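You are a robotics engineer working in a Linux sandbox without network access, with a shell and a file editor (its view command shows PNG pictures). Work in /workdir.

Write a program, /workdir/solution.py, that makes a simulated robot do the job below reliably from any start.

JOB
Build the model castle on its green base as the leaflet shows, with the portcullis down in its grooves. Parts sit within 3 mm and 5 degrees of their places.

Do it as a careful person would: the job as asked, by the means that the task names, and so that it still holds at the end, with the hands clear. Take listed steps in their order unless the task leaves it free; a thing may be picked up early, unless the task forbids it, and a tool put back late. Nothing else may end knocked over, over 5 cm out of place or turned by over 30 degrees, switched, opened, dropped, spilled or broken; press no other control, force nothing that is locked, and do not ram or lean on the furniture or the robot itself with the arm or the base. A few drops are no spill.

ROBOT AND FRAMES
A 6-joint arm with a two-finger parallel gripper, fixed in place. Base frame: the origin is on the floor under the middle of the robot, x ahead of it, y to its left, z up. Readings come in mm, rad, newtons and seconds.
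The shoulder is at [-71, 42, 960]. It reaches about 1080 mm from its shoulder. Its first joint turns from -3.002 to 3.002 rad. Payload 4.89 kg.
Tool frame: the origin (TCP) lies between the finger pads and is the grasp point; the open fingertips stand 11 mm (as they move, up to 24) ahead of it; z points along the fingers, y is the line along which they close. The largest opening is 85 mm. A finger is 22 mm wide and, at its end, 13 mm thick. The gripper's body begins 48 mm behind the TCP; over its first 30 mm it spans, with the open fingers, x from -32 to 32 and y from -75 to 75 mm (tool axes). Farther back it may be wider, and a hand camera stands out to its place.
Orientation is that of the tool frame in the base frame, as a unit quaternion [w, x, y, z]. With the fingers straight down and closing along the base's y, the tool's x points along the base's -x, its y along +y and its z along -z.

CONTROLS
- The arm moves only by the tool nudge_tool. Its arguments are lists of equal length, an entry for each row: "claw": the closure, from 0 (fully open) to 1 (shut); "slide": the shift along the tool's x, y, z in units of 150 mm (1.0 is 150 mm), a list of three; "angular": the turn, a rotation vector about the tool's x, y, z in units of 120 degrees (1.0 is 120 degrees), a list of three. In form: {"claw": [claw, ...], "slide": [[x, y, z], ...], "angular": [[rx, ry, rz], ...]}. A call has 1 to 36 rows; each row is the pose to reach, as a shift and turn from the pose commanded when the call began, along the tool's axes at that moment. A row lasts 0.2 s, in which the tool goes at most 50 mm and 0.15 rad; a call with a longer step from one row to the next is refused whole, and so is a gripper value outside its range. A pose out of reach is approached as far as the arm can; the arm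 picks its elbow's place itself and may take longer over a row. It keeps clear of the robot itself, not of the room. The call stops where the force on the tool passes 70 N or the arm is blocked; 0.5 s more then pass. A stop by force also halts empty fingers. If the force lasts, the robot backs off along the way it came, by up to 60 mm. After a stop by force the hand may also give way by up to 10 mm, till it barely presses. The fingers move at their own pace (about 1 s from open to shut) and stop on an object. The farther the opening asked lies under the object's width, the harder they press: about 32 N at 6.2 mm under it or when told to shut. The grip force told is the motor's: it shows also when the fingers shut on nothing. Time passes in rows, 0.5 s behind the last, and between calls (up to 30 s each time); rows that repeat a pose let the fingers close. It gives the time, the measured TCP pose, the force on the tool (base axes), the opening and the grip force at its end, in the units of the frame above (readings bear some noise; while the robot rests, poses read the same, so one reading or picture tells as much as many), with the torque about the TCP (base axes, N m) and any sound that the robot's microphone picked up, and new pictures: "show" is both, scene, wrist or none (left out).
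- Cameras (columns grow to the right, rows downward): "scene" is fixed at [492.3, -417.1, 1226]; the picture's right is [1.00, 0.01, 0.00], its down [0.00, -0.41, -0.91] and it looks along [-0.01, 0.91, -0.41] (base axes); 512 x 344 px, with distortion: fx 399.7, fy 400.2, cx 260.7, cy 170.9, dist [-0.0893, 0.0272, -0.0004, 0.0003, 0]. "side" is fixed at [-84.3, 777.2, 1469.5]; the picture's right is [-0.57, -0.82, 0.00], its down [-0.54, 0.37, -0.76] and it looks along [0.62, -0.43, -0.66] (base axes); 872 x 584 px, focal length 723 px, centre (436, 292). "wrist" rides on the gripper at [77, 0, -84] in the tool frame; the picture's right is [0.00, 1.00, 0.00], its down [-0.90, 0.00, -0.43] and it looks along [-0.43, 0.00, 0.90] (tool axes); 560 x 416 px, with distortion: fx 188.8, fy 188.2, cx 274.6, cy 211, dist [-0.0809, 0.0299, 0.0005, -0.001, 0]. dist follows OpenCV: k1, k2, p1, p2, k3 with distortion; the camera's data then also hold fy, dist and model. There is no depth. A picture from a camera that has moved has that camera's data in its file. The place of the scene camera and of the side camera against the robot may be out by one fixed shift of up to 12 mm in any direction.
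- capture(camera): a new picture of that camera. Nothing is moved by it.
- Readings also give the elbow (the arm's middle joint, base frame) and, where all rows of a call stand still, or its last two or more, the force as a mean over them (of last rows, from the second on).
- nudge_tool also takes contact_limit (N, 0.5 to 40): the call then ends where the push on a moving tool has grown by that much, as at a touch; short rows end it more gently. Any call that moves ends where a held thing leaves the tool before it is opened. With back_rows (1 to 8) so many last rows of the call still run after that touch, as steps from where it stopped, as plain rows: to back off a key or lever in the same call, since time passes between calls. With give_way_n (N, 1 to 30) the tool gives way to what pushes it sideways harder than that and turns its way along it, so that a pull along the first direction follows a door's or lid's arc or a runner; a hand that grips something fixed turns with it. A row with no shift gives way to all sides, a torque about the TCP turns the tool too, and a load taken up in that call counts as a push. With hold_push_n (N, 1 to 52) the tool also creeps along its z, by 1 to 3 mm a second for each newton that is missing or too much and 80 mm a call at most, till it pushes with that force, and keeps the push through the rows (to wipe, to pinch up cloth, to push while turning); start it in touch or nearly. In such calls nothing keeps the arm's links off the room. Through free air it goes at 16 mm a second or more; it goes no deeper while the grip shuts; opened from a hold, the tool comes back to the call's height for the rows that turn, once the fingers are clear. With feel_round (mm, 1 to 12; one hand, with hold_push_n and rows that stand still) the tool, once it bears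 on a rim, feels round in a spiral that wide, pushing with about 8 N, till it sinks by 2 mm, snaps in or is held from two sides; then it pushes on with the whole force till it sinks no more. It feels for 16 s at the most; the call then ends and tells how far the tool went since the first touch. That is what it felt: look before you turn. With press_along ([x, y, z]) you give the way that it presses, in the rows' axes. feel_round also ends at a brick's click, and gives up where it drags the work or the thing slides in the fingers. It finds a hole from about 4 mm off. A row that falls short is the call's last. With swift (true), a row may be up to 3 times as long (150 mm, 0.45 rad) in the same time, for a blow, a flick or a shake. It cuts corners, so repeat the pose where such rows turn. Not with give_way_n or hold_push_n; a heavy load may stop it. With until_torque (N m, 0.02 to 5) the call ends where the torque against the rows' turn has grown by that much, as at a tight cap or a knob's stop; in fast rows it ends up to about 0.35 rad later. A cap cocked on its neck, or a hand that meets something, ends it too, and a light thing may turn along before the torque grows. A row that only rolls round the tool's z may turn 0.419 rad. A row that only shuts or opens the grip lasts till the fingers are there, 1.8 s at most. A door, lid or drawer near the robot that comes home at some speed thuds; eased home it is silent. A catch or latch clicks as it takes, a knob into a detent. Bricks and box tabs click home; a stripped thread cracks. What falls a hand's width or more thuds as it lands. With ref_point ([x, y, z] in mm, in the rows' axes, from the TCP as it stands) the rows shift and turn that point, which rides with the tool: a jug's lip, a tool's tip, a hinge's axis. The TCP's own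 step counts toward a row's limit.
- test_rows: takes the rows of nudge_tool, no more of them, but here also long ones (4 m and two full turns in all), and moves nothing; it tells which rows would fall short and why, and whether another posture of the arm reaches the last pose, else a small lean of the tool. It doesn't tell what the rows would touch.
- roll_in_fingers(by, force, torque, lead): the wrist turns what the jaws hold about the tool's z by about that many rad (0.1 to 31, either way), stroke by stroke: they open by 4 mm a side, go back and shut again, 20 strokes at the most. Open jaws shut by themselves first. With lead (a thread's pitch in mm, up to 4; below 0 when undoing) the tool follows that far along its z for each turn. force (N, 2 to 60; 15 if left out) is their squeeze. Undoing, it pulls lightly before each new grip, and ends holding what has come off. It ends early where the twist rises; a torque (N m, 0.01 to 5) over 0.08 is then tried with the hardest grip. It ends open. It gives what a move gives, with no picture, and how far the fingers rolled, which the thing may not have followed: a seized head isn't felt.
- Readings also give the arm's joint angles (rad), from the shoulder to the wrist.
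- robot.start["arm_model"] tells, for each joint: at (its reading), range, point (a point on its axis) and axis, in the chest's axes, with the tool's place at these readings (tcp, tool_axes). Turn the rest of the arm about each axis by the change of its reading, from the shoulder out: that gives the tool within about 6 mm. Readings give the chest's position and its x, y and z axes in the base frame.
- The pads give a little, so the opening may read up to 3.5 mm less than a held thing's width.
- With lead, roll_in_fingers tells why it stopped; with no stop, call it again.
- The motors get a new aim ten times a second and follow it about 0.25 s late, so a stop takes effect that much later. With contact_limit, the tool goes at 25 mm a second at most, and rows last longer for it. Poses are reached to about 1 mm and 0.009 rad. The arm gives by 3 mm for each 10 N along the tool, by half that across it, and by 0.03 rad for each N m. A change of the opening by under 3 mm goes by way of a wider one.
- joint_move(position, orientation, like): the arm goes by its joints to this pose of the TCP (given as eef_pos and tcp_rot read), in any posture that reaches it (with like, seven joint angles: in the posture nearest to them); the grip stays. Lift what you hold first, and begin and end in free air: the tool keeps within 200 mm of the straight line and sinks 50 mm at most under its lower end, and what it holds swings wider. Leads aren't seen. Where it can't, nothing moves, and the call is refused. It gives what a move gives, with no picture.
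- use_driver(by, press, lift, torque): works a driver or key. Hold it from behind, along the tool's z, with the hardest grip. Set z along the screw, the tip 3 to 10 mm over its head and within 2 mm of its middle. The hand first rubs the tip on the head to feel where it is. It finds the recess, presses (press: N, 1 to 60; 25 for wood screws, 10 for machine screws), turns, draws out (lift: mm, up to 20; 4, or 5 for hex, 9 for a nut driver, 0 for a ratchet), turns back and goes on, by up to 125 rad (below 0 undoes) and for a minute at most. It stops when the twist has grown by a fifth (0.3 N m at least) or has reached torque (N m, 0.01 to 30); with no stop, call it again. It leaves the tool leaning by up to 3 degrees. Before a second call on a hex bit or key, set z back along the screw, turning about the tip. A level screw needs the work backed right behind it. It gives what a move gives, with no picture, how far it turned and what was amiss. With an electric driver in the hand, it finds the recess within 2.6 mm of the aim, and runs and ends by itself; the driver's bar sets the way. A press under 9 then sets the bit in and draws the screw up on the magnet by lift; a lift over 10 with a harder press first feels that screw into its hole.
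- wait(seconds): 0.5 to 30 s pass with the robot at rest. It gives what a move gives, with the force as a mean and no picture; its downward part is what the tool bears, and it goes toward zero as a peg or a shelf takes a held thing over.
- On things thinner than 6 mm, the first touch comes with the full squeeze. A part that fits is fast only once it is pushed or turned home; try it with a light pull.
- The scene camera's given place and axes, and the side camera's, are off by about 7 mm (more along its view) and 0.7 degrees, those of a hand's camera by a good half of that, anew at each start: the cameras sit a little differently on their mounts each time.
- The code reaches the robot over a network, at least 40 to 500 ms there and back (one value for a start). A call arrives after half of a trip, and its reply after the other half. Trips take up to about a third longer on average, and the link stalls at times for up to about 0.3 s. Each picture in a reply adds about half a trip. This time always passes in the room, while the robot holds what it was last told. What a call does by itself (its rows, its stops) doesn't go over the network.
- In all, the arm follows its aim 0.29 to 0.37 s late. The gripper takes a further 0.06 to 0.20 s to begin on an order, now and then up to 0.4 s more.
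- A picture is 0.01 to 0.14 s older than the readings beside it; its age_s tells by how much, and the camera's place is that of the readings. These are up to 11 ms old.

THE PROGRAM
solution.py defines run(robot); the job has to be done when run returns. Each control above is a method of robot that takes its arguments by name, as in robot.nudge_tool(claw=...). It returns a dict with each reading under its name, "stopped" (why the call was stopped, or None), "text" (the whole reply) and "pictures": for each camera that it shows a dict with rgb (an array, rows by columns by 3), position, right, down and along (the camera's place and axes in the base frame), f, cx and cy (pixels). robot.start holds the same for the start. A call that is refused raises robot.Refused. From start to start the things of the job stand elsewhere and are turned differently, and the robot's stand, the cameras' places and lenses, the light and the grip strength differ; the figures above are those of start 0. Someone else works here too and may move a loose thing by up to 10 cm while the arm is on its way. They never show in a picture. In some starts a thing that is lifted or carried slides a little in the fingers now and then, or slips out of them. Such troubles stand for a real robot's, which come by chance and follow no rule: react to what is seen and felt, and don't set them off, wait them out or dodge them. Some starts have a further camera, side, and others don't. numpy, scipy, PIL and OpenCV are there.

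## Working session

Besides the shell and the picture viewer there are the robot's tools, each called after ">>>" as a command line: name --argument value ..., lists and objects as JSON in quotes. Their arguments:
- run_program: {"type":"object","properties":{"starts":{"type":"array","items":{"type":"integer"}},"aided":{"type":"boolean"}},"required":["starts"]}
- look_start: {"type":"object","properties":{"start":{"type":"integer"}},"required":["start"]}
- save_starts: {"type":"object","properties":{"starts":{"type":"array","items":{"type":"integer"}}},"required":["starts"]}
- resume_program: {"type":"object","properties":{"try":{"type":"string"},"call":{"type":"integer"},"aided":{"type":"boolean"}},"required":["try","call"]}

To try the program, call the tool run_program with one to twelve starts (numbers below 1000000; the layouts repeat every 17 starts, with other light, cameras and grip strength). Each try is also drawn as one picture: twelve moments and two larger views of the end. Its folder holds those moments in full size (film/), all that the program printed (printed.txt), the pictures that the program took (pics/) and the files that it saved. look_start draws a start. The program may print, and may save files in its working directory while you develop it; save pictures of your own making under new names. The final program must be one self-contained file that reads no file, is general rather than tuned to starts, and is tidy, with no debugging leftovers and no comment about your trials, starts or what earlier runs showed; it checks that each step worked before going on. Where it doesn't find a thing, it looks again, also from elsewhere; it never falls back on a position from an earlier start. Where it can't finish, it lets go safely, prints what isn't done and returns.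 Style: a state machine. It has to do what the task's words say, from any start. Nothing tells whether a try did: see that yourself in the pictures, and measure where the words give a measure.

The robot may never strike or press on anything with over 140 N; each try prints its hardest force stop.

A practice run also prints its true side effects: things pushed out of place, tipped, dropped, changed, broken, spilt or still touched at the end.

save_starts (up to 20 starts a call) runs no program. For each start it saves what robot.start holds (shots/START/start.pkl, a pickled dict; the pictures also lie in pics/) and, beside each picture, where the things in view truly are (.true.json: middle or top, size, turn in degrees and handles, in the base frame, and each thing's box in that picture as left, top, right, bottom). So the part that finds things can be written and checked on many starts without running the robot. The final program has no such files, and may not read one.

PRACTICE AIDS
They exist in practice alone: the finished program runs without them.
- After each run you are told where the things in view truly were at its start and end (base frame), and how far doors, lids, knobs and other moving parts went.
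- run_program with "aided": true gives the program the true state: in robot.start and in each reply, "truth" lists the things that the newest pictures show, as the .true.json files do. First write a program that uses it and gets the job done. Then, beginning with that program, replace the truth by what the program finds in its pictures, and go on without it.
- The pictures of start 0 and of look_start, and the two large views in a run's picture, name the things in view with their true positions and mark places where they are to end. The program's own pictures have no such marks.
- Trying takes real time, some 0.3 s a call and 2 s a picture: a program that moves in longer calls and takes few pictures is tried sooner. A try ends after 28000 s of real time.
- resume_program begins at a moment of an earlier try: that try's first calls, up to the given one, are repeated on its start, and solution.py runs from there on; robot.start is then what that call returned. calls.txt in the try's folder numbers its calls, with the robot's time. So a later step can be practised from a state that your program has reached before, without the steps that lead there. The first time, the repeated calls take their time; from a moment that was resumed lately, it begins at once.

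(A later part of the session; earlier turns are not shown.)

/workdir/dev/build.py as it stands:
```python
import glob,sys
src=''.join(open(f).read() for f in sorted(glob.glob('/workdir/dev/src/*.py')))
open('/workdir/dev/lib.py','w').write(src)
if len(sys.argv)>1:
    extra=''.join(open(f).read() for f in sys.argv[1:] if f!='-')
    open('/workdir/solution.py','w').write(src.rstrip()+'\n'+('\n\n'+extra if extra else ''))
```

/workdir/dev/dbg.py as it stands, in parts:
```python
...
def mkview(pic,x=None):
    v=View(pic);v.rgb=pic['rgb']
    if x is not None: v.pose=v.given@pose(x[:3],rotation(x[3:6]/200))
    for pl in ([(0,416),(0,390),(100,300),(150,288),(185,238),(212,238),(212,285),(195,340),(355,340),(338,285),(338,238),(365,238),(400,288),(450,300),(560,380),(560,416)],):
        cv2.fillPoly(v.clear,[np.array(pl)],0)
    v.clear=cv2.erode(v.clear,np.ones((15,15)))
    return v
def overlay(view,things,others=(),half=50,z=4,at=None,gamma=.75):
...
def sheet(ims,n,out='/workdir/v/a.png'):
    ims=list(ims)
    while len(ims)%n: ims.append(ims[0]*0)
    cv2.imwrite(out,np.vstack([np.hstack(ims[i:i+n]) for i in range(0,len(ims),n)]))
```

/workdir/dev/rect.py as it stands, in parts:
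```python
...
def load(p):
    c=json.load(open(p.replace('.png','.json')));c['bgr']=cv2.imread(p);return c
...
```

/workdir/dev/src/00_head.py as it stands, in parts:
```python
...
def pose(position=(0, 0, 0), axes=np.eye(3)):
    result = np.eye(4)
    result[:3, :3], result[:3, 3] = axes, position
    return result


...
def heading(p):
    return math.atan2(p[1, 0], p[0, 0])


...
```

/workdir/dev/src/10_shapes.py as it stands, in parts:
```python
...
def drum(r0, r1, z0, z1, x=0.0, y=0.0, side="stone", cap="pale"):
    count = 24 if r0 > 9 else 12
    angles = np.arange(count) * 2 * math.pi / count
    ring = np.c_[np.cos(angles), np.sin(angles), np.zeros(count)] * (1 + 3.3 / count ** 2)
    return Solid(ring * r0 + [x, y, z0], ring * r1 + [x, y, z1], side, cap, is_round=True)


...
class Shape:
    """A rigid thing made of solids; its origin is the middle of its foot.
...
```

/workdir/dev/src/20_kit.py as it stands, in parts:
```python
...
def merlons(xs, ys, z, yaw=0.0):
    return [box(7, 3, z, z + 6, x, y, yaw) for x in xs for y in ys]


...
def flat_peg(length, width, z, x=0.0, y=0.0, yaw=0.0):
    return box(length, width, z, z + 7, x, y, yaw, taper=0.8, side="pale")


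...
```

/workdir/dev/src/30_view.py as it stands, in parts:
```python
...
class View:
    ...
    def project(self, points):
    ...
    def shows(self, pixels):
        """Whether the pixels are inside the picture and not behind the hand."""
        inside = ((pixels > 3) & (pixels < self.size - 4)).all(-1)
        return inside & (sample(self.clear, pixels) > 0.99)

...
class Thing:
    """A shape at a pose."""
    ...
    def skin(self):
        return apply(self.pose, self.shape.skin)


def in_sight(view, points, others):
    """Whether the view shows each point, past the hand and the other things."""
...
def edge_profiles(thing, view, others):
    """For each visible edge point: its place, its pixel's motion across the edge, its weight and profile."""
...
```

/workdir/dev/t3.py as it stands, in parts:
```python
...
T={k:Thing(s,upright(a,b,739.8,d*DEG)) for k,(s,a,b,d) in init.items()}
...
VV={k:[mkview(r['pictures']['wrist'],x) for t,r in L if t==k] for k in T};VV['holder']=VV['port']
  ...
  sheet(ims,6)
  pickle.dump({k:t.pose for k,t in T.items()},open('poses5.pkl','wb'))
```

View /workdir/start0/pics/000_side.png

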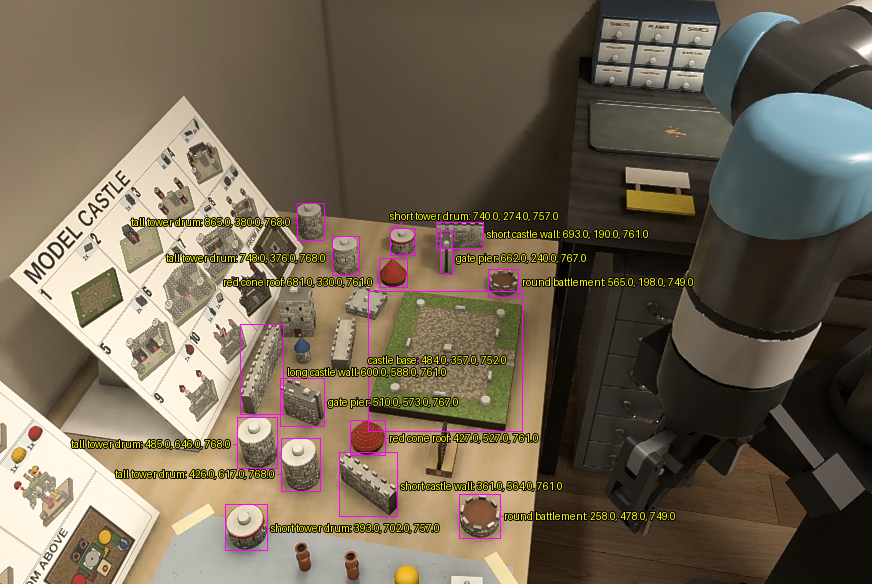

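View /workdir/v/a.png

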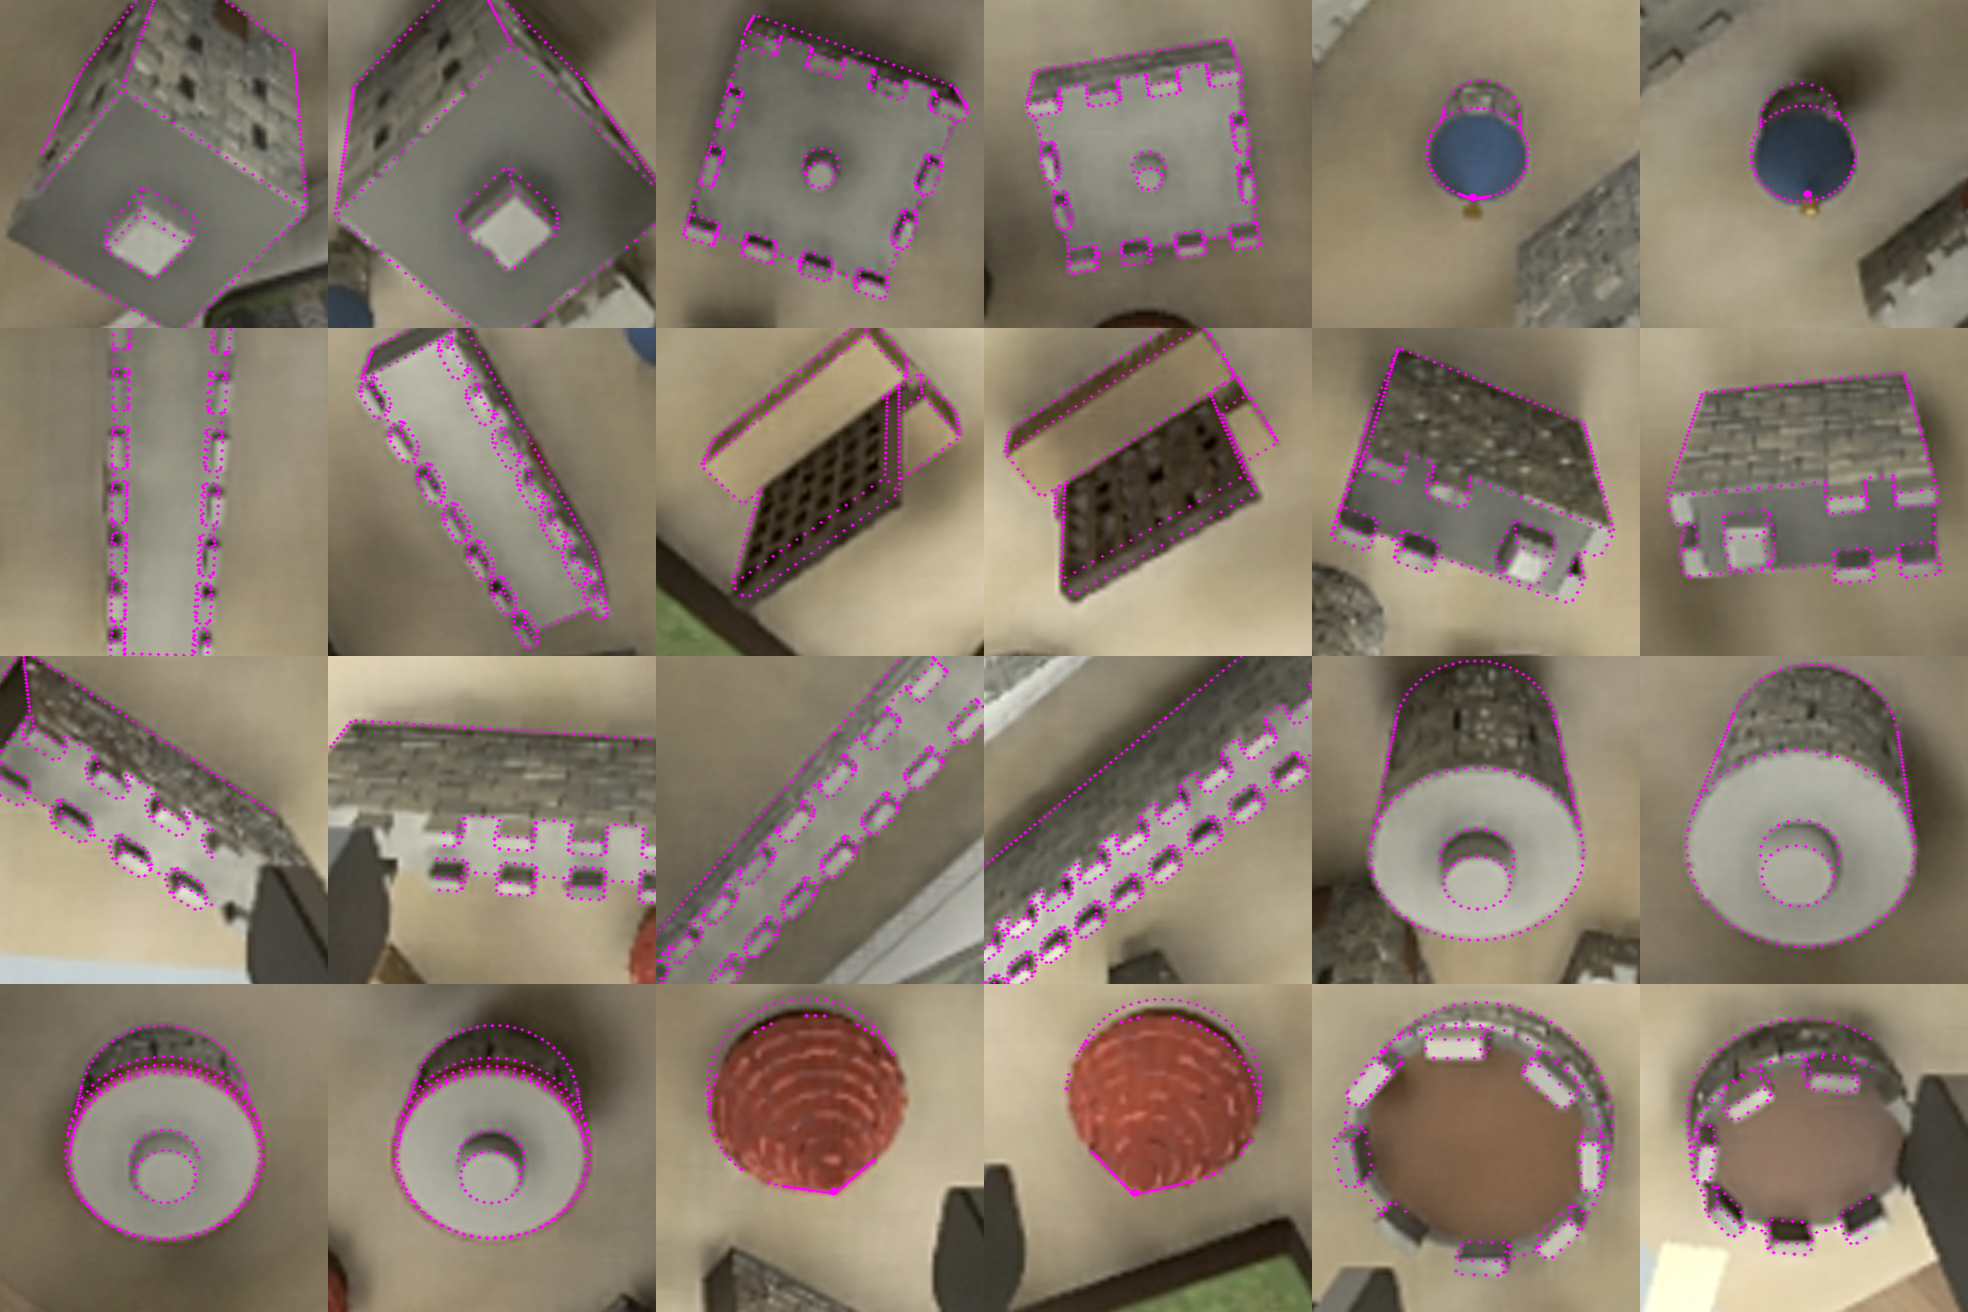

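```bash
cd /workdir; cat dev/cal1.py; ls shots/0 shots/0/pics; python3 -c "
import json
d=json.load(open('shots/0/pics/'+sorted(__import__('os').listdir('shots/0/pics'))[2]));print(json.dumps(d)[:1500])"; ls runs/006_start0
```

```text
from cal0 import *
import sys
def calib(V,b):
  sift=cv2.SIFT_create(contrastThreshold=.015)
  a=np.radians(b['yaw']);ex=np.array([np.cos(a),np.sin(a),0]);ey=np.array([-np.sin(a),np.cos(a),0])
  S=2;u,v=np.meshgrid(np.arange(-125,125,1/S),np.arange(100,-100,-1/S))
  x=np.zeros(7);x[6]=756
  for it in range(2):
    F=[]
    for c in V:
      P=np.array([*b['centre'][:2],x[6]])+u[...,None]*ex+v[...,None]*ey
      m=proj(corr(c,x),P).astype(np.float32);im=cv2.remap(c['rgb'],m,None,cv2.INTER_CUBIC)
      k,d=sift.detectAndCompute(cv2.cvtColor(im,cv2.COLOR_RGB2GRAY),((abs(u)<110)&(abs(v)<85)&(m[...,1]<240)&(m[...,1]>3)).astype(np.uint8))
      p=np.array([q.pt for q in k],np.float32);F.append((p,d,cv2.remap(m,p[None]-.25,None,cv2.INTER_LINEAR)[0]))
    pairs=[]
    for i in range(len(V)):
      for j in range(i):
        ms=[a for a,b in cv2.BFMatcher().knnMatch(F[i][1],F[j][1],k=2) if a.distance<.7*b.distance and np.linalg.norm(F[i][0][a.queryIdx]-F[j][0][a.trainIdx])<(40,4)[it]]
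        if len(ms)>20: pairs.append((i,j,F[i][2][[m.queryIdx for m in ms]][::2],F[j][2][[m.trainIdx for m in ms]][::2]))
    def res(x):
      C=[corr(c,x) for c in V]
      return np.concatenate([(onz(C[i],a,x[6])-onz(C[j],b,x[6]))[:,:2].ravel() for i,j,a,b in pairs])
    x=least_squares(res,x,loss='soft_l1',f_scale=.3).x
    print(x.round(2),np.median(abs(res(x))),len(res(x)))
  return x
if __name__=='__main__':
  for s in (0,2,6):
    L=pickle.load(open(f'../runs/006_start{s}/log.pkl','rb'))
    V=[r['pictures']['wrist'] for t,r in L if t=='cal']
    x=calib(V,L[0][1]['truth'][0]);np.save(f'x6_{s}.npy',x)
  L=pickle.load(open('../runs/005_start0/log.pkl','rb'))
  V=[r['pictures']['wrist'] for t,r in L if t=='base'][::2]
  L=pickle.load(open(f'../runs/006_start0/log.pkl','rb'))
  V+=[r['pictures']['wrist'] for t,r in L if t=='cal']
  np.save('x5.npy',calib(V,L[0][1]['truth'][0]))
shots/0:
pics
start.pkl

shots/0/pics:
000_scene.json
000_scene.png
000_scene.true.json
000_side.json
000_side.png
000_side.true.json
000_wrist.json
000_wrist.png
000_wrist.true.json
{"time_s": 0.0, "things": [{"name": "castle base", "centre": [484.0, 357.0, 752.0], "size": [230.0, 180.0, 25.0], "yaw": -45.0, "tilt": 0, "foot_top_z": [740.0, 765.0], "box": [202, 191, 328, 266]}, {"name": "tall tower drum", "centre": [426.0, 617.0, 768.0], "size": [40.0, 40.0, 57.0], "yaw": 33.0, "tilt": 0, "foot_top_z": [740.0, 797.0], "box": [237, 159, 251, 181]}, {"name": "tall tower drum", "centre": [485.0, 646.0, 768.0], "size": [40.0, 40.0, 57.0], "yaw": 38.0, "tilt": 0, "foot_top_z": [740.0, 797.0], "box": [258, 155, 272, 177]}, {"name": "tall tower drum", "centre": [748.0, 376.0, 768.0], "size": [40.0, 40.0, 57.0], "yaw": -28.0, "tilt": 0, "foot_top_z": [740.0, 797.0], "box": [367, 201, 388, 228]}, {"name":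 "tall tower drum", "centre": [865.0, 380.0, 768.0], "size": [40.0, 40.0, 57.0], "yaw": -141.0, "tilt": 0, "foot_top_z": [740.0, 797.0], "box": [416, 200, 437, 228]}, {"name": "short tower drum", "centre": [393.0, 702.0, 757.0], "size": [40.0, 40.0, 35.0], "yaw": 90.0, "tilt": 0, "foot_top_z": [740.0, 775.0], "box": [228, 155, 242, 168]}, {"name": "red cone roof", "centre": [427.0, 527.0, 761.0], "size": [44.0, 44.0, 43.0], "yaw": 54.0, "tilt": 0, "foot_top_z": [740.0, 783.0], "box": [235, 178, 251, 197]}, {"name": "round battlement", "centre": [258.0, 478.0, 749.0], "size": [45.0, 45.0, 19.0], "yaw": 45.0, "tilt": 0, "foot_top_z": [740.0, 759.0], "box": [168, 191, 185, 205]}, {"name": "short castle wall", "centre": [361.0, 564.0, 761.0], "size": [78.0, 14.0, 42.
calls.txt
film
film.png
log.pkl
pics
printed.txt
solution.py
```

```bash
cd /workdir; python3 -c "
import json
d=json.load(open('shots/0/pics/000_side.true.json'))
for t in d['things']: print(t['name'],t['centre'],t['size'],t['yaw'],t['foot_top_z'],[k for k in t if k not in ('name','centre','size','yaw','tilt','foot_top_z','box')])
print([k for k in d])"
cat > dev/t4.py <<'E'
from t3 import *
from scipy.optimize import minimize
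P=pickle.load(open('poses5.pkl','rb'))
for k in T: T[k].pose=P[k]
def dimfit(k,make,p0,names,free=None,others=None):
    t=T[k];o=[q for q in T.values() if q is not t]
    p=np.array(p0,float)
    def score(p):
        th=Thing(make(*p),t.pose);s=0
        for v in VV[k]:
            pts,sl,w,st=edge_profiles(th,v,o)
            if len(pts)==0: continue
            st=st/(st.mean(1,keepdims=True)+.04**2)
            g=np.exp(-.5*(OFFSETS/.6)**2);g/=g.sum()
            s+=(w*(np.log(.3+st@g))).sum()
        return s
    for it in range(3):
        for i in range(len(p)):
            ds=np.arange(-3,3.01,.5) if it==0 else np.arange(-.75,.76,.25)
            sc=[score(p+np.eye(len(p))[i]*d) if p[i]+d>0.2 else -1e9 for d in ds]
            p[i]+=ds[np.argmax(sc)]
        t.shape=make(*p);fit(t,VV[k],o)
        print(k,dict(zip(names,p.round(2).tolist())),round(score(p)),t.pose[:2,3].round(2),round(heading(t.pose)/DEG,1),flush=True)
dimfit('port',lambda l,w,h:Shape('p',[box(l,w,0,h)]),[38,4,50],'lwh')
dimfit('holder',lambda l,a,b,h:Shape('p',[box(l,b-a,0,h,0,s*(a+b)/2) for s in(-1,1)]),[50,2.5,16,12],'labh')
dimfit('cone',lambda r,z,R,h:Shape('p',[drum(r,r,0,z),drum(R,.5,z,h)]),[20,10,22,43],['r','z','R','h'])
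dimfit('turret',lambda r,z,R,h:Shape('p',[drum(r,r,0,z),drum(R,.5,z,h)]),[10,22,12,45],['r','z','R','h'])
dimfit('lintel',lambda l,w,h,m:Shape('p',[box(l,w,0,h)]+merlons(np.linspace(-m,m,7),(1.5-w/2,w/2-1.5),h)),[80,22,20,36],'lwhm')
dimfit('roof',lambda l,h,r,z:Shape('p',[box(l,l,0,h),drum(r+1,r,h,z)]+merlons((-20.5,-6.8,6.8,20.5),(1.5-l/2,l/2-1.5),h)+merlons((1.5-l/2,l/2-1.5),(-7,7),h,math.pi/2)),[48,13,3,19],'lhrz')
dimfit('keep',lambda l,h,p,z:Shape('p',[box(l,l,0,h),box(p,p,h,z,taper=.8)]),[42,70,12.5,77],'lhpz')
dimfit('batt',lambda r,h,m:Shape('p',[drum(r,r,0,h)]+[box(3,8.5,h,19,m*math.cos(a),m*math.sin(a),a) for a in np.arange(8)*math.pi/4]),[22.5,13,20.3],'rhm')
E
cd dev; time python3 t4.py
```

```text
castle base [484.0, 357.0, 752.0] [230.0, 180.0, 25.0] -45.0 [740.0, 765.0] []
tall tower drum [426.0, 617.0, 768.0] [40.0, 40.0, 57.0] 33.0 [740.0, 797.0] []
tall tower drum [485.0, 646.0, 768.0] [40.0, 40.0, 57.0] 38.0 [740.0, 797.0] []
tall tower drum [748.0, 376.0, 768.0] [40.0, 40.0, 57.0] -28.0 [740.0, 797.0] []
tall tower drum [865.0, 380.0, 768.0] [40.0, 40.0, 57.0] -141.0 [740.0, 797.0] []
short tower drum [393.0, 702.0, 757.0] [40.0, 40.0, 35.0] 90.0 [740.0, 775.0] []
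red cone roof [427.0, 527.0, 761.0] [44.0, 44.0, 43.0] 54.0 [740.0, 783.0] []
round battlement [258.0, 478.0, 749.0] [45.0, 45.0, 19.0] 45.0 [740.0, 759.0] []
short castle wall [361.0, 564.0, 761.0] [78.0, 14.0, 42.0] -163.0 [740.0, 782.0] []
gate pier [510.0, 573.0, 767.0] [48.0, 18.0, 55.0] 31.0 [740.0, 795.0] []
short tower drum [740.0, 274.0, 757.0] [40.0, 40.0, 35.0] -39.0 [740.0, 775.0] []
red cone roof [681.0, 330.0, 761.0] [44.0, 44.0, 43.0] -146.0 [740.0, 783.0] []
round battlement [565.0, 198.0, 749.0] [45.0, 45.0, 19.0] -162.0 [740.0, 759.0] []
short castle wall [693.0, 190.0, 761.0] [78.0, 14.0, 42.0] 54.0 [740.0, 782.0] []
gate pier [662.0, 240.0, 767.0] [48.0, 18.0, 55.0] -34.0 [740.0, 795.0] []
long castle wall [600.0, 588.0, 761.0] [128.0, 14.0, 42.0] 138.0 [740.0, 782.0] []
['time_s', 'things']
port {'l': 38.5, 'w': 4.0, 'h': 50.0} 829 [351.8  464.73] -45.3
port {'l': 38.25, 'w': 4.25, 'h': 50.25} 833 [351.85 464.69] -45.3
port {'l': 38.25, 'w': 4.0, 'h': 50.25} 837 [351.83 464.7 ] -45.3
holder {'l': 50.0, 'a': 2.5, 'b': 16.0, 'h': 13.0} 1607 [351.99 464.77] -45.5
holder {'l': 50.0, 'a': 2.75, 'b': 16.0, 'h': 13.25} 1638 [351.97 464.76] -45.5
holder {'l': 49.75, 'a': 3.0, 'b': 16.0, 'h': 13.5} 1643 [351.97 464.74] -45.5
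cone {'r': 22.5, 'z': 9.0, 'R': 22.0, 'h': 42.0} 1821 [427.71 526.85] -5.6
cone {'r': 22.5, 'z': 9.0, 'R': 22.0, 'h': 42.75} 1838 [427.75 526.88] -5.8
cone {'r': 22.5, 'z': 9.0, 'R': 22.0, 'h': 42.75} 1838 [427.75 526.88] -5.8
turret {'r': 10.5, 'z': 24.0, 'R': 10.0, 'h': 43.0} 1025 [602.85 527.54] 0.0
turret {'r': 10.75, 'z': 24.0, 'R': 10.25, 'h': 43.5} 1113 [602.86 527.55] 0.0
turret {'r': 10.75, 'z': 24.25, 'R': 10.25, 'h': 43.75} 1116 [602.86 527.54] 0.0
lintel {'l': 80.5, 'w': 24.5, 'h': 20.0, 'm': 36.0} 1686 [588.32 470.65] -36.8
lintel {'l': 80.0, 'w': 24.5, 'h': 20.0, 'm': 36.0} 1697 [588.33 470.64] -36.8
lintel {'l': 80.0, 'w': 24.5, 'h': 20.0, 'm': 36.0} 1697 [588.33 470.64] -36.8
roof {'l': 48.5, 'h': 13.0, 'r': 3.0, 'z': 20.0} 1540 [648.2  398.07] 35.4
roof {'l': 48.5, 'h': 12.75, 'r': 3.0, 'z': 20.0} 1545 [648.21 398.07] 35.4
roof {'l': 48.5, 'h': 12.75, 'r': 3.0, 'z': 20.0} 1545 [648.21 398.07] 35.4
keep {'l': 42.5, 'h': 69.5, 'p': 12.0, 'z': 77.0} 1707 [664.73 502.07] 56.3
keep {'l': 42.5, 'h': 69.5, 'p': 12.0, 'z': 77.25} 1707 [664.74 502.07] 56.3
keep {'l': 42.5, 'h': 69.5, 'p': 12.0, 'z': 77.25} 1707 [664.74 502.07] 56.3
batt {'r': 22.5, 'h': 11.0, 'm': 20.3} 1279 [259.08 477.76] 44.6
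batt {'r': 22.5, 'h': 11.0, 'm': 20.3} 1279 [259.08 477.76] 44.6
batt {'r': 22.5, 'h': 11.0, 'm': 20.3} 1279 [259.08 477.76] 44.6
real	0m38.546s
user	0m37.900s
sys	0m0.793s
```

```bash
cd /workdir/dev; cat > t5.py <<'E'
from t3 import *
P=pickle.load(open('poses5.pkl','rb'))
for k in T: T[k].pose=P[k]
L6=pickle.load(open('../runs/006_start0/log.pkl','rb'));L4=[]
V=[mkview(r['pictures']['wrist'],x) for t,r in L+L6 if 'wrist' in r['pictures']]
ims=[]
for k in ('cone','turret','batt','port'):
    t=T[k];c=[]
    for v in V:
        d=v.eye-t.middle;el=math.asin(d[2]/np.linalg.norm(d))
        o=[q for q in T.values() if q is not t and q is not T['holder']]
        if in_sight(v,t.skin[::5],o).mean()>.97 and np.linalg.norm(v.project(t.middle)-v.centre)<230: c.append((el+np.linalg.norm(d)/500,v))
    c.sort(key=lambda a:a[0])
    for _,v in c[:3]:
        ims+=[overlay(v,[],half=25,z=6,at=t.middle),overlay(v,[t],half=25,z=6)]
sheet(ims,6)
E
python3 t5.py
```

```text
(no output)
```

View /workdir/v/a.png

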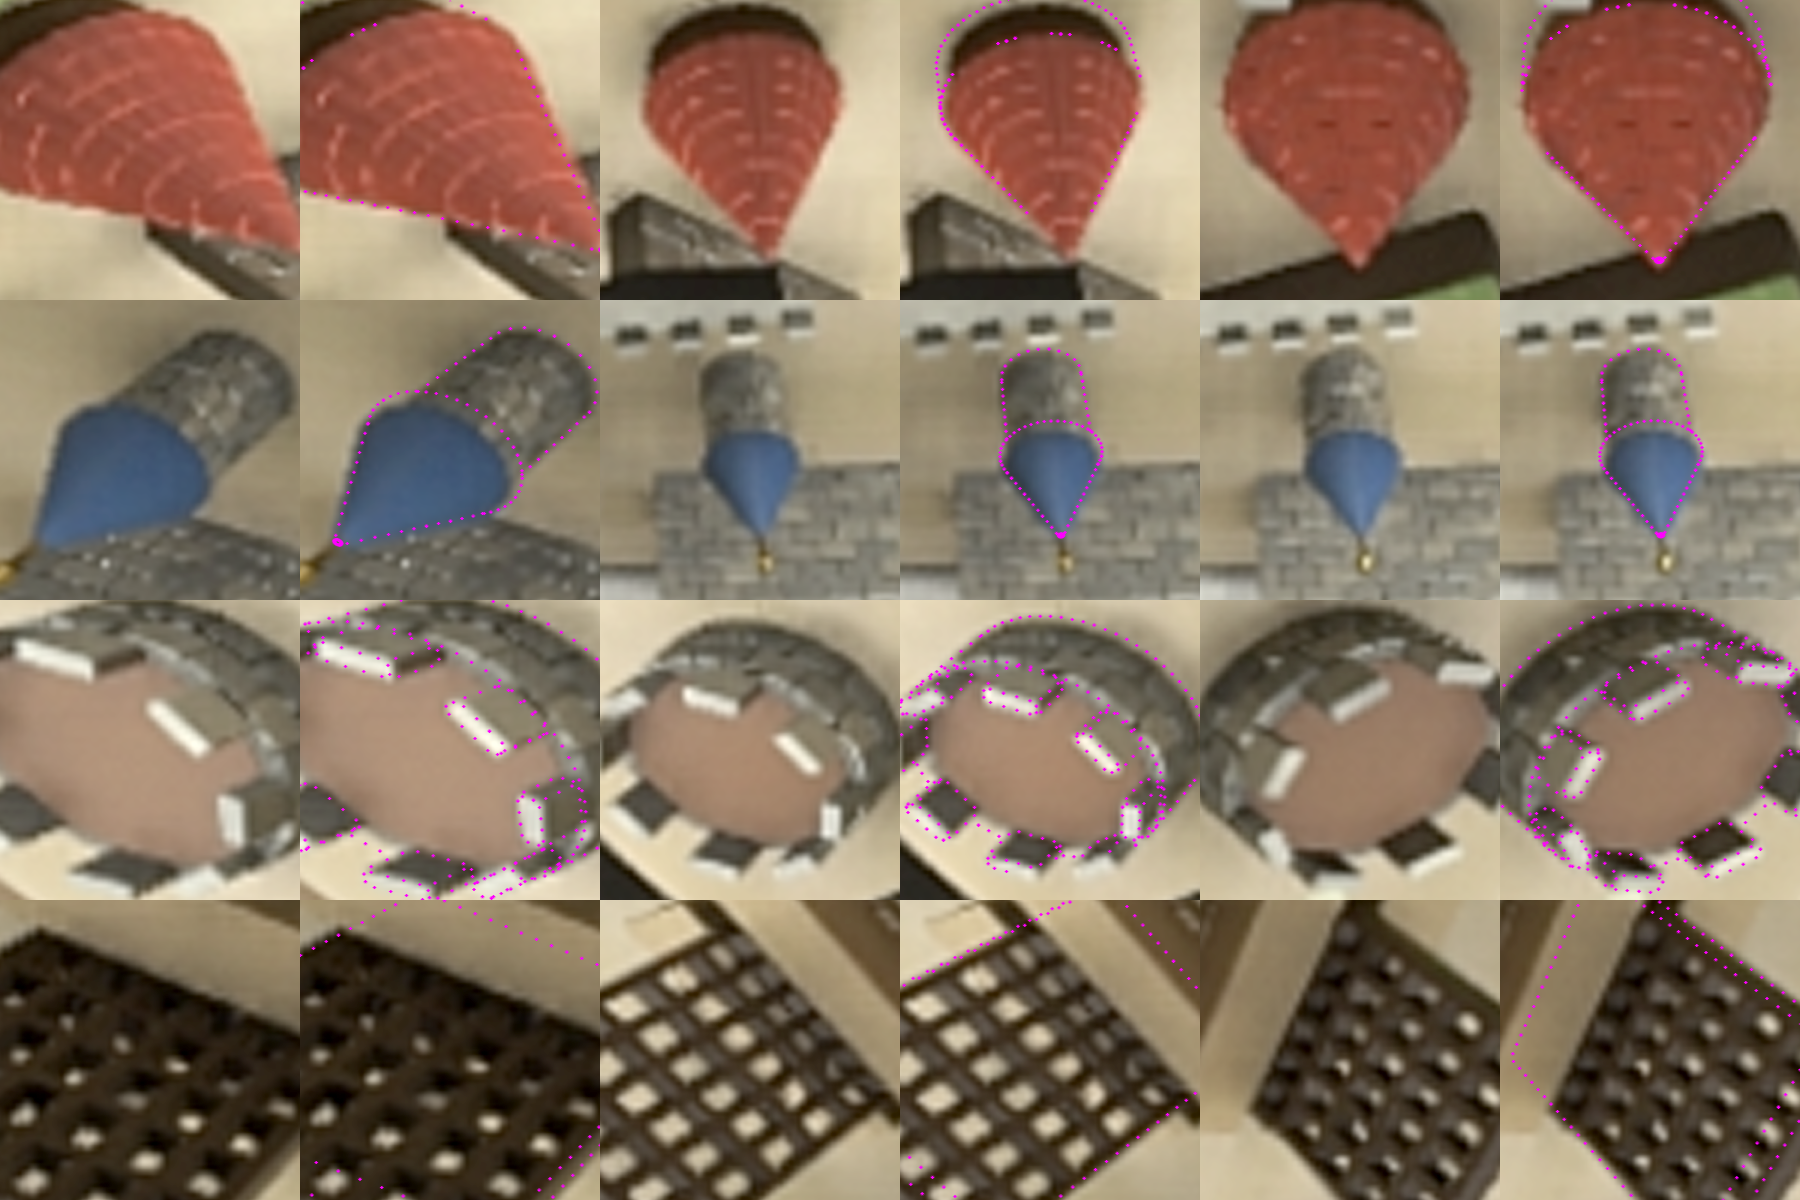

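```bash
cd /workdir; cut -c1-150 runs/007_start2/out.txt | sed -n 1,80p
```

```text
go [480. 330. 900.] err [ 1.  -1.8  2.1] [0.   0.   0.03] F [-0.2, 0.9, -0.2] w 85.2 None t 2.2 q6 -0.379 -0.372 455
go [540. 270. 900.] err [ 3.5 -3.8  4.1] [0.11 0.04 0.03] F [-0.7, -0.1, 0.6] w 85.2 None t 3.4 q6 -0.529 -0.517 471
   wait [ 3.6 -3.7  4.2] 4.4 [-0.1, 0.1, 959.8]
   wait [ 3.6 -3.7  4.2] 5.5 [-0.1, 0.1, 959.8]
   wait [ 3.5 -3.7  4.2] 6.6 [-0.1, 0.1, 959.8]
go [480. 330. 900.] err [ 2.3 -2.6  2.3] [-0.11 -0.04  0.03] F [-0.3, -0.6, 0.6] w 85.2 None t 8.4 q6 -0.38 -0.372 455
   wait [ 2.4 -2.7  2.3] 9.4 [-0.1, 0.1, 959.8]
go [540. 270. 900.] err [ 1.2 -2.1  1.2] [0.11 0.04 0.03] F [0.6, -0.5, -0.4] w 85.2 None t 10.6 q6 -0.525 -0.517 471
   wait [ 1.  -2.   1.3] 11.7 [-0.1, 0.1, 959.8]
   wait [ 1.  -2.   1.3] 12.8 [-0.1, 0.1, 959.8]
   wait [ 1.  -2.   1.3] 13.9 [-0.1, 0.1, 959.8]
go [480. 330. 900.] err [-1.  -1.  -0.7] [-0.11 -0.04  0.03] F [1.0, 0.0, -0.8] w 85.2 None t 15.6 q6 -0.375 -0.372 455
   wait [-0.9 -1.  -0.8] 16.7 [-0.1, 0.1, 959.8]
go [540. 270. 900.] err [-1.1 -1.6 -1.5] [0.11 0.04 0.03] F [0.3, -0.4, 0.4] w 85.2 None t 17.9 q6 -0.522 -0.517 471
   wait [-1.3 -1.4 -1.2] 18.9 [-0.1, 0.1, 959.8]
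   wait [-1.4 -1.4 -1.3] 20.0 [-0.1, 0.1, 959.8]
   wait [-1.3 -1.4 -1.2] 21.1 [-0.1, 0.1, 959.8]
go [480. 330. 900.] err [-1.1 -0.3  1.2] [-0.11 -0.04  0.03] F [-0.2, 0.2, 0.2] w 85.2 None t 22.9 q6 -0.374 -0.372 455
   wait [-1.  -0.3  1.2] 23.9 [-0.1, 0.1, 959.8]
go [493.7 307.  854.1] err [-0.9   1.22 -1.8 ] [-0.11 -0.04  0.03] F [-0.4, 0.8, -0.3] w 85.2 None t 25.5 q6 -0.422 -0.423 436
   corr [0.3  0.02 1.3 ] [ 0.9  -1.22  1.8 ]
   corr [ 0.5   0.02 -0.4 ] [ 0.59 -1.24  0.49]
   corr [ 0.2  -1.08  0.5 ] [ 0.09 -1.26  0.89]
go [431.7 361.3 941.3] err [-1.15 -2.03  2.12] [ 0.04 -0.11  0.03] F [0.3, -0.6, -0.2] w 85.2 None t 30.5 q6 -0.278 -0.274 459
   corr [ 1.15  0.77 -0.78] [ 1.15  2.03 -2.12]
   corr [0.25 0.67 0.42] [ 0.01  1.25 -1.35]
   corr [-0.25 -0.23 -0.48] [-0.24  0.58 -1.77]
go [490.7 352.9 904.4] err [-1.26  1.35 -0.86] [-0.11 -0.04  0.03] F [0.6, -0.7, 0.4] w 85.2 None t 35.2 q6 -0.34 -0.341 478
   corr [ 0.34 -1.15  0.14] [ 1.26 -1.35  0.86]
   corr [0.54 0.55 0.54] [ 0.93 -0.2   0.72]
   corr [ 0.44 -0.35 -0.86] [ 0.39 -0.75  0.19]
go [523.5 361.6 850.3] err [-0.41 -0.49 -0.57] [-0.11 -0.04  0.03] F [0.2, -0.6, 0.8] w 85.2 None t 39.8 q6 -0.354 -0.352 491
   corr [-0.41  0.61  0.43] [0.41 0.49 0.57]
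   corr [0.79 0.11 0.33] [ 0.81 -0.13  0.15]
   corr [0.69 0.11 0.33] [ 0.02 -0.24 -0.18]
steps x
go [523.8 361.3 850.1] err [0.37 0.36 0.6 ] [-0.11 -0.04  0.03] F [0.6, 0.0, 0.6] w 85.2 None t 43.6 q6 -0.354 -0.352 491
go [524.1 361.3 850.1] err [0.17 0.36 0.5 ] [-0.11 -0.04  0.03] F [-0.4, 0.5, 0.1] w 85.2 None t 44.6 q6 -0.354 -0.352 491
go [524.4 361.3 850.1] err [-0.23  0.36  0.6 ] [-0.11 -0.04  0.03] F [0.2, 0.5, 0.4] w 85.2 None t 45.5 q6 -0.354 -0.353 491
go [524.7 361.3 850.1] err [0.57 0.26 0.7 ] [-0.11 -0.04  0.03] F [0.5, 0.2, -0.2] w 85.2 None t 46.5 q6 -0.354 -0.353 491
go [525.  361.3 850.1] err [0.17 0.26 0.8 ] [-0.11 -0.04  0.03] F [0.7, -0.2, -0.4] w 85.2 None t 47.4 q6 -0.354 -0.353 492
go [525.3 361.3 850.1] err [-0.13  0.26  0.8 ] [-0.11 -0.04  0.03] F [0.4, -0.3, -0.3] w 85.2 None t 48.4 q6 -0.354 -0.353 492
go [525.6 361.3 850.1] err [0.57 0.06 0.5 ] [-0.11 -0.04  0.03] F [1.1, 0.2, 0.5] w 85.2 None t 49.4 q6 -0.356 -0.354 492
go [525.9 361.3 850.1] err [-0.73  0.46  0.8 ] [ 0.04 -0.11  0.03] F [-0.1, -0.2, -1.1] w 85.2 None t 50.3 q6 -0.354 -0.354 492
steps z
go [525.9 361.3 846.1] err [-0.93  1.26  0.  ] [-0.11 -0.04  0.03] F [-0.1, -0.7, -0.3] w 85.2 None t 51.3 q6 -0.353 -0.354 491
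go [525.9 361.3 842.1] err [-1.93  1.56  0.1 ] [-0.11 -0.04  0.03] F [-0.5, 0.0, -1.1] w 85.2 None t 52.2 q6 -0.353 -0.354 490
go [525.9 361.3 838.1] err [-1.93  0.46 -0.6 ] [-0.11 -0.04  0.03] F [-0.3, -0.1, 0.0] w 85.2 None t 53.2 q6 -0.354 -0.354 489
go [525.9 361.3 834.1] err [-1.93  0.26  0.3 ] [-0.11 -0.04  0.03] F [1.0, 0.6, -0.1] w 85.2 None t 54.1 q6 -0.354 -0.354 488
go [525.9 361.3 830.1] err [-1.83  1.16  0.3 ] [-0.11 -0.04  0.03] F [-0.7, -0.6, -0.6] w 85.2 None t 55.1 q6 -0.353 -0.354 487
go [525.9 361.3 826.1] err [-1.03  0.36 -0.4 ] [-0.11 -0.04  0.03] F [0.6, 0.2, -0.9] w 85.2 None t 56.0 q6 -0.354 -0.354 487
go [525.9 361.3 822.1] err [-1.13  0.46 -0.6 ] [-0.11 -0.04  0.03] F [0.2, 0.9, -0.4] w 85.2 None t 57.0 q6 -0.354 -0.354 486
go [525.9 361.3 818.1] err [-0.03  0.16  0.6 ] [-0.11 -0.04  0.03] F [-0.2, -0.2, 1.0] w 85.2 None t 58.0 q6 -0.356 -0.354 485
claw
go [525.9 361.3 818.1] err [-0.03  0.16  0.6 ] [-0.11 -0.04  0.03] F [0.2, -0.8, 0.0] w 68.4 None t 59.7 q6 -0.356 -0.354 485
go [525.9 361.3 818.1] err [-0.03  0.16  0.6 ] [-0.11 -0.04  0.03] F [0.5, -0.6, 0.0] w 51.2 None t 61.5 q6 -0.356 -0.354 485
go [525.9 361.3 818.1] err [-0.03  0.16  0.6 ] [-0.11 -0.04  0.03] F [0.6, 0.0, 0.2] w 34.3 None t 63.2 q6 -0.356 -0.354 485
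go [525.9 361.3 818.1] err [-0.03  0.16  0.6 ] [-0.11 -0.04  0.03] F [0.3, 0.0, 0.8] w 17.4 None t 65.0 q6 -0.356 -0.354 485
go [525.9 361.3 818.1] err [-0.03  0.16  0.6 ] [-0.11 -0.04  0.03] F [-0.1, 0.0, 1.3] w 8.3 None t 66.6 q6 -0.356 -0.354 485
go [525.9 361.3 818.1] err [-0.03  0.16  0.6 ] [-0.11 -0.04  0.03] F [-0.2, -0.7, -0.1] w 0.0 None t 68.1 q6 -0.356 -0.354 485
go [525.9 361.3 818.1] err [-0.03  0.16  0.6 ] [-0.11 -0.04  0.03] F [-0.1, -0.7, -0.4] w 16.6 None t 69.9 q6 -0.356 -0.354 485
go [525.9 361.3 818.1] err [-0.03  0.16  0.6 ] [-0.11 -0.04  0.03] F [0.3, -0.8, 0.1] w 34.2 None t 71.6 q6 -0.356 -0.354 485
go [525.9 361.3 818.1] err [-0.03  0.16  0.6 ] [-0.11 -0.04  0.03] F [-0.6, 0.7, 0.2] w 50.9 None t 73.4 q6 -0.356 -0.354 485
go [525.9 361.3 818.1] err [-0.03  0.16  0.6 ] [-0.11 -0.04  0.03] F [-0.3, -0.8, -0.3] w 68.2 None t 75.1 q6 -0.356 -0.354 485
go [525.9 361.3 818.1] err [-0.03  0.16  0.6 ] [-0.11 -0.04  0.03] F [-0.2, 0.1, 0.8] w 84.6 None t 76.9 q6 -0.356 -0.354 485
```

```bash
cd /workdir/dev; python3 - <<'E'
s=open('t4.py').read()
s=s[:s.index("dimfit('port'")]+'''
L6=pickle.load(open('../runs/006_start0/log.pkl','rb'))
V=[mkview(r['pictures']['wrist'],x) for t,r in L+L6 if 'wrist' in r['pictures']]
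for k in ('cone','turret','batt','short','pier'):
    t=T[k];VV[k]=sorted([v for v in V if v.shows(v.project(t.middle))],key=lambda v:np.linalg.norm(v.eye-t.middle))[:24]
dimfit('cone',lambda r,r1,z,R,h:Shape('p',[drum(r,r1,0,z),drum(R,.5,z,h)]),[19,19,9,22,43],['r','r1','z','R','h'])
dimfit('turret',lambda r,z,R,h,b:Shape('p',[drum(r,r,0,z),drum(R,.5,z,h),drum(1.5,1.5,b-1.5,b+1.5)]),[10,24,11,45,49],['r','z','R','h','b'])
dimfit('batt',lambda r0,r,h,m,w:Shape('p',[drum(r0,r,0,h)]+[box(3,w,h,19,m*math.cos(a),m*math.sin(a),a) for a in np.arange(8)*math.pi/4]),[21.5,22,11,20.3,8.5],['r0','r','h','m','w'])
dimfit('pier',lambda d,g,px,pw:Shape("gate pier", [box(48-d, 18, 0, 48, d/2), flat_peg(pw, pw, 48, -px)]+ [box(d, 9-g, 0, 48, -24+d/2, y*(9+g)/2) for y in (-1, 1)] + merlons((8.5, 20.5), (-7.5, 7.5), 48)),[4,3,10,8.5],['d','g','px','pw'])
'''
open('t4b.py','w').write(s)
E
time python3 t4b.py
```

```text
Traceback (most recent call last):
  File "/workdir/dev/t4b.py", line 28, in <module>
    t=T[k];VV[k]=sorted([v for v in V if v.shows(v.project(t.middle))],key=lambda v:np.linalg.norm(v.eye-t.middle))[:24]
                                         ~~~~~~~^^^^^^^^^^^^^^^^^^^^^
  File "/workdir/dev/lib.py", line 324, in shows
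    return inside & (sample(self.clear, pixels) > 0.99)
                     ~~~~~~^^^^^^^^^^^^^^^^^^^^
  File "/workdir/dev/lib.py", line 276, in sample
    return values.reshape(-1, *image.shape[2:])[:len(flat)].reshape(*pixels.shape[:-1], *image.shape[2:])
           ~~~~~~~~~~~~~~~~~~~~~~~~~~~~~~~~~~~~~~~~~~~~~~~~~~~~~~~~^^^^^^^^^^^^^^^^^^^^^^^^^^^^^^^^^^^^^^
TypeError: reshape() takes exactly 1 argument (0 given)

real	0m8.426s
user	0m5.744s
sys	0m2.874s
```

```bash
cd /workdir/dev; python3 - <<'E'
s=open('src/30_view.py').read()
s=s.replace(".reshape(*pixels.shape[:-1], *image.shape[2:])",".reshape(pixels.shape[:-1] + image.shape[2:])")
open('src/30_view.py','w').write(s)
E
python3 build.py; time python3 t4b.py; python3 - <<'E'
import pickle,numpy as np
for s in range(17):
    d=pickle.load(open(f'/workdir/shots/{s}/start.pkl','rb'))
    print(s,d['eef_pos'],d['tcp_rot'],d['chest position'],d['chest axes'][0],d['arm_model']['joints'][0]['point'] if 'joints' in d['arm_model'] else '',list(d['pictures']))
print(d['arm_model']);print([k for k in d])
E
```

```text
cone {'r': 20.0, 'r1': 22.0, 'z': 9.0, 'R': 22.0, 'h': 43.5} 10917 [427.64 526.87] -5.6
cone {'r': 20.0, 'r1': 22.0, 'z': 9.25, 'R': 22.0, 'h': 43.5} 11051 [427.63 526.86] -5.6
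cone {'r': 20.0, 'r1': 22.0, 'z': 9.25, 'R': 22.0, 'h': 43.5} 11051 [427.63 526.86] -5.6
turret {'r': 11.5, 'z': 24.0, 'R': 11.0, 'h': 42.5, 'b': 47.5} 5789 [602.85 527.7 ] 0.3
turret {'r': 11.5, 'z': 24.25, 'R': 11.0, 'h': 42.0, 'b': 47.25} 5818 [602.83 527.68] 0.4
turret {'r': 11.5, 'z': 24.25, 'R': 11.0, 'h': 42.0, 'b': 47.25} 5814 [602.83 527.68] 0.7
batt {'r0': 22.5, 'r': 22.5, 'h': 11.0, 'm': 20.3, 'w': 8.5} 6378 [259.08 477.72] 44.7
batt {'r0': 22.25, 'r': 22.5, 'h': 11.0, 'm': 20.3, 'w': 8.5} 6392 [259.12 477.74] 44.7
batt {'r0': 22.25, 'r': 22.5, 'h': 11.25, 'm': 20.3, 'w': 8.75} 6414 [259.15 477.75] 44.7
pier {'d': 4.0, 'g': 3.0, 'px': 10.0, 'pw': 8.0} 9958 [510.61 572.81] 31.4
pier {'d': 4.0, 'g': 3.0, 'px': 10.0, 'pw': 8.25} 9961 [510.61 572.8 ] 31.4
pier {'d': 4.0, 'g': 3.0, 'px': 10.0, 'pw': 8.25} 9961 [510.61 572.8 ] 31.4
0 [65.2, 451.1, 1020.2] [0.0, 0.0, 1.0, 0.0] [0.0, -0.2, 959.9] [1.0, 0.0, 0.0]  ['scene', 'wrist', 'side']
1 [185.5, 540.9, 1019.5] [0.0, 0.0, 1.0, 0.0] [-0.0, 0.1, 959.9] [1.0, 0.0, 0.0]  ['scene', 'wrist', 'side']
2 [352.2, 443.5, 1049.5] [0.0, -0.001, 1.0, 0.0] [-0.1, 0.1, 959.8] [1.0, 0.0002, 0.0]  ['scene', 'wrist', 'side']
3 [105.2, 528.9, 1001.7] [0.0, 0.0, 1.0, 0.0] [-0.1, 0.1, 960.0] [1.0, 0.0002, 0.0]  ['scene', 'wrist', 'side']
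4 [213.5, 549.8, 1067.7] [0.0, 0.0, 1.0, 0.0] [0.1, -0.2, 960.0] [1.0, 0.0, 0.0]  ['scene', 'wrist', 'side']
5 [538.4, 307.9, 1005.5] [0.001, -0.001, 1.0, 0.0] [0.0, -0.0, 960.0] [1.0, 0.0, 0.0]  ['scene', 'wrist', 'side']
6 [395.0, 487.0, 1002.1] [0.0, -0.001, 1.0, 0.0] [-0.0, -0.2, 960.1] [1.0, 0.0002, 0.0]  ['scene', 'wrist', 'side']
7 [553.9, -84.3, 1009.7] [0.0, 0.0, 1.0, 0.0] [-0.1, 0.0, 959.9] [1.0, 0.0002, 0.0]  ['scene', 'wrist', 'side']
8 [538.7, 154.3, 980.7] [0.0, 0.0, 1.0, 0.002] [-0.2, -0.0, 959.9] [1.0, 0.0002, 0.0]  ['scene', 'wrist', 'side']
9 [430.9, 269.8, 1071.8] [0.0, 0.0, 1.0, 0.0] [-0.1, -0.1, 960.0] [1.0, 0.0, 0.0]  ['scene', 'wrist', 'side']
10 [482.5, -10.3, 1005.4] [0.0, -0.001, 1.0, 0.0] [0.2, -0.0, 960.0] [1.0, 0.0002, 0.0]  ['scene', 'wrist', 'side']
11 [583.6, 48.6, 1024.3] [0.0, 0.0, 1.0, 0.0] [0.0, -0.1, 959.9] [1.0, 0.0002, 0.0]  ['scene', 'wrist', 'side']
12 [509.1, 283.8, 1017.7] [0.0, 0.0, 1.0, 0.0] [0.1, 0.2, 960.1] [1.0, 0.0, 0.0]  ['scene', 'wrist', 'side']
13 [434.5, -307.4, 1057.0] [0.0, 0.0, 1.0, 0.0] [-0.2, -0.0, 959.9] [1.0, 0.0, 0.0]  ['scene', 'wrist', 'side']
14 [217.1, 485.0, 1036.8] [0.0, 0.0, 1.0, 0.0] [0.0, -0.1, 960.0] [1.0, 0.0, 0.0]  ['scene', 'wrist', 'side']
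15 [168.7, 490.2, 1038.3] [0.0, 0.0, 1.0, 0.0] [-0.1, -0.0, 959.8] [1.0, 0.0, 0.0]  ['scene', 'wrist', 'side']
16 [189.8, 389.7, 1009.2] [0.0, 0.0, 1.0, 0.0] [-0.1, 0.1, 960.1] [1.0, 0.0, 0.0]  ['scene', 'wrist', 'side']
{'at': [0.91717, -0.19705, 0.0, 2.09352, 1.89665, 1.5708, 0.91717], 'range': [[-2.96706, 2.96706], [-1.65806, 1.95477], [0.0, 0.0], [0.03491, 2.86234], [-1.15192, 4.76475], [-2.96706, 2.96706], [-3.05433, 3.05433]], 'point': [[60.0, 0.0, 0.0], [-49.5, 83.9, 0.0], [-49.5, 83.9, 0.0], [3.9, -61.8, 416.8], [229.7, 233.0, 291.3], [128.9, 310.3, 291.3], [189.7, 389.7, 191.3]], 'axis': [[0.0, 0.0, 1.0], [-0.7938, 0.6081, 0.0], [0.0, 0.0, 0.0], [-0.7938, 0.6081, 0.0], [0.7938, -0.6081, 0.0], [-0.6081, -0.7938, 0.0], [0.0, 0.0, -1.0]], 'slides': [False, False, False, False, False, False, False], 'tcp': [189.7, 389.7, 49.3], 'tool_axes': [[-1.0, 0.0, 0.0], [0.0, 1.0, 0.0], [0.0, 0.0, -1.0]]}
['stopped', 'text', 'time', 'eef_pos', 'tcp_rot', 'ft_force', 'wrist_torque', 'grip_width', 'grasp_force', 'joint angles', 'elbow', 'chest position', 'chest axes', 'pictures', 'arm_model']
real	1m11.370s
user	1m9.295s
sys	0m2.272s
```

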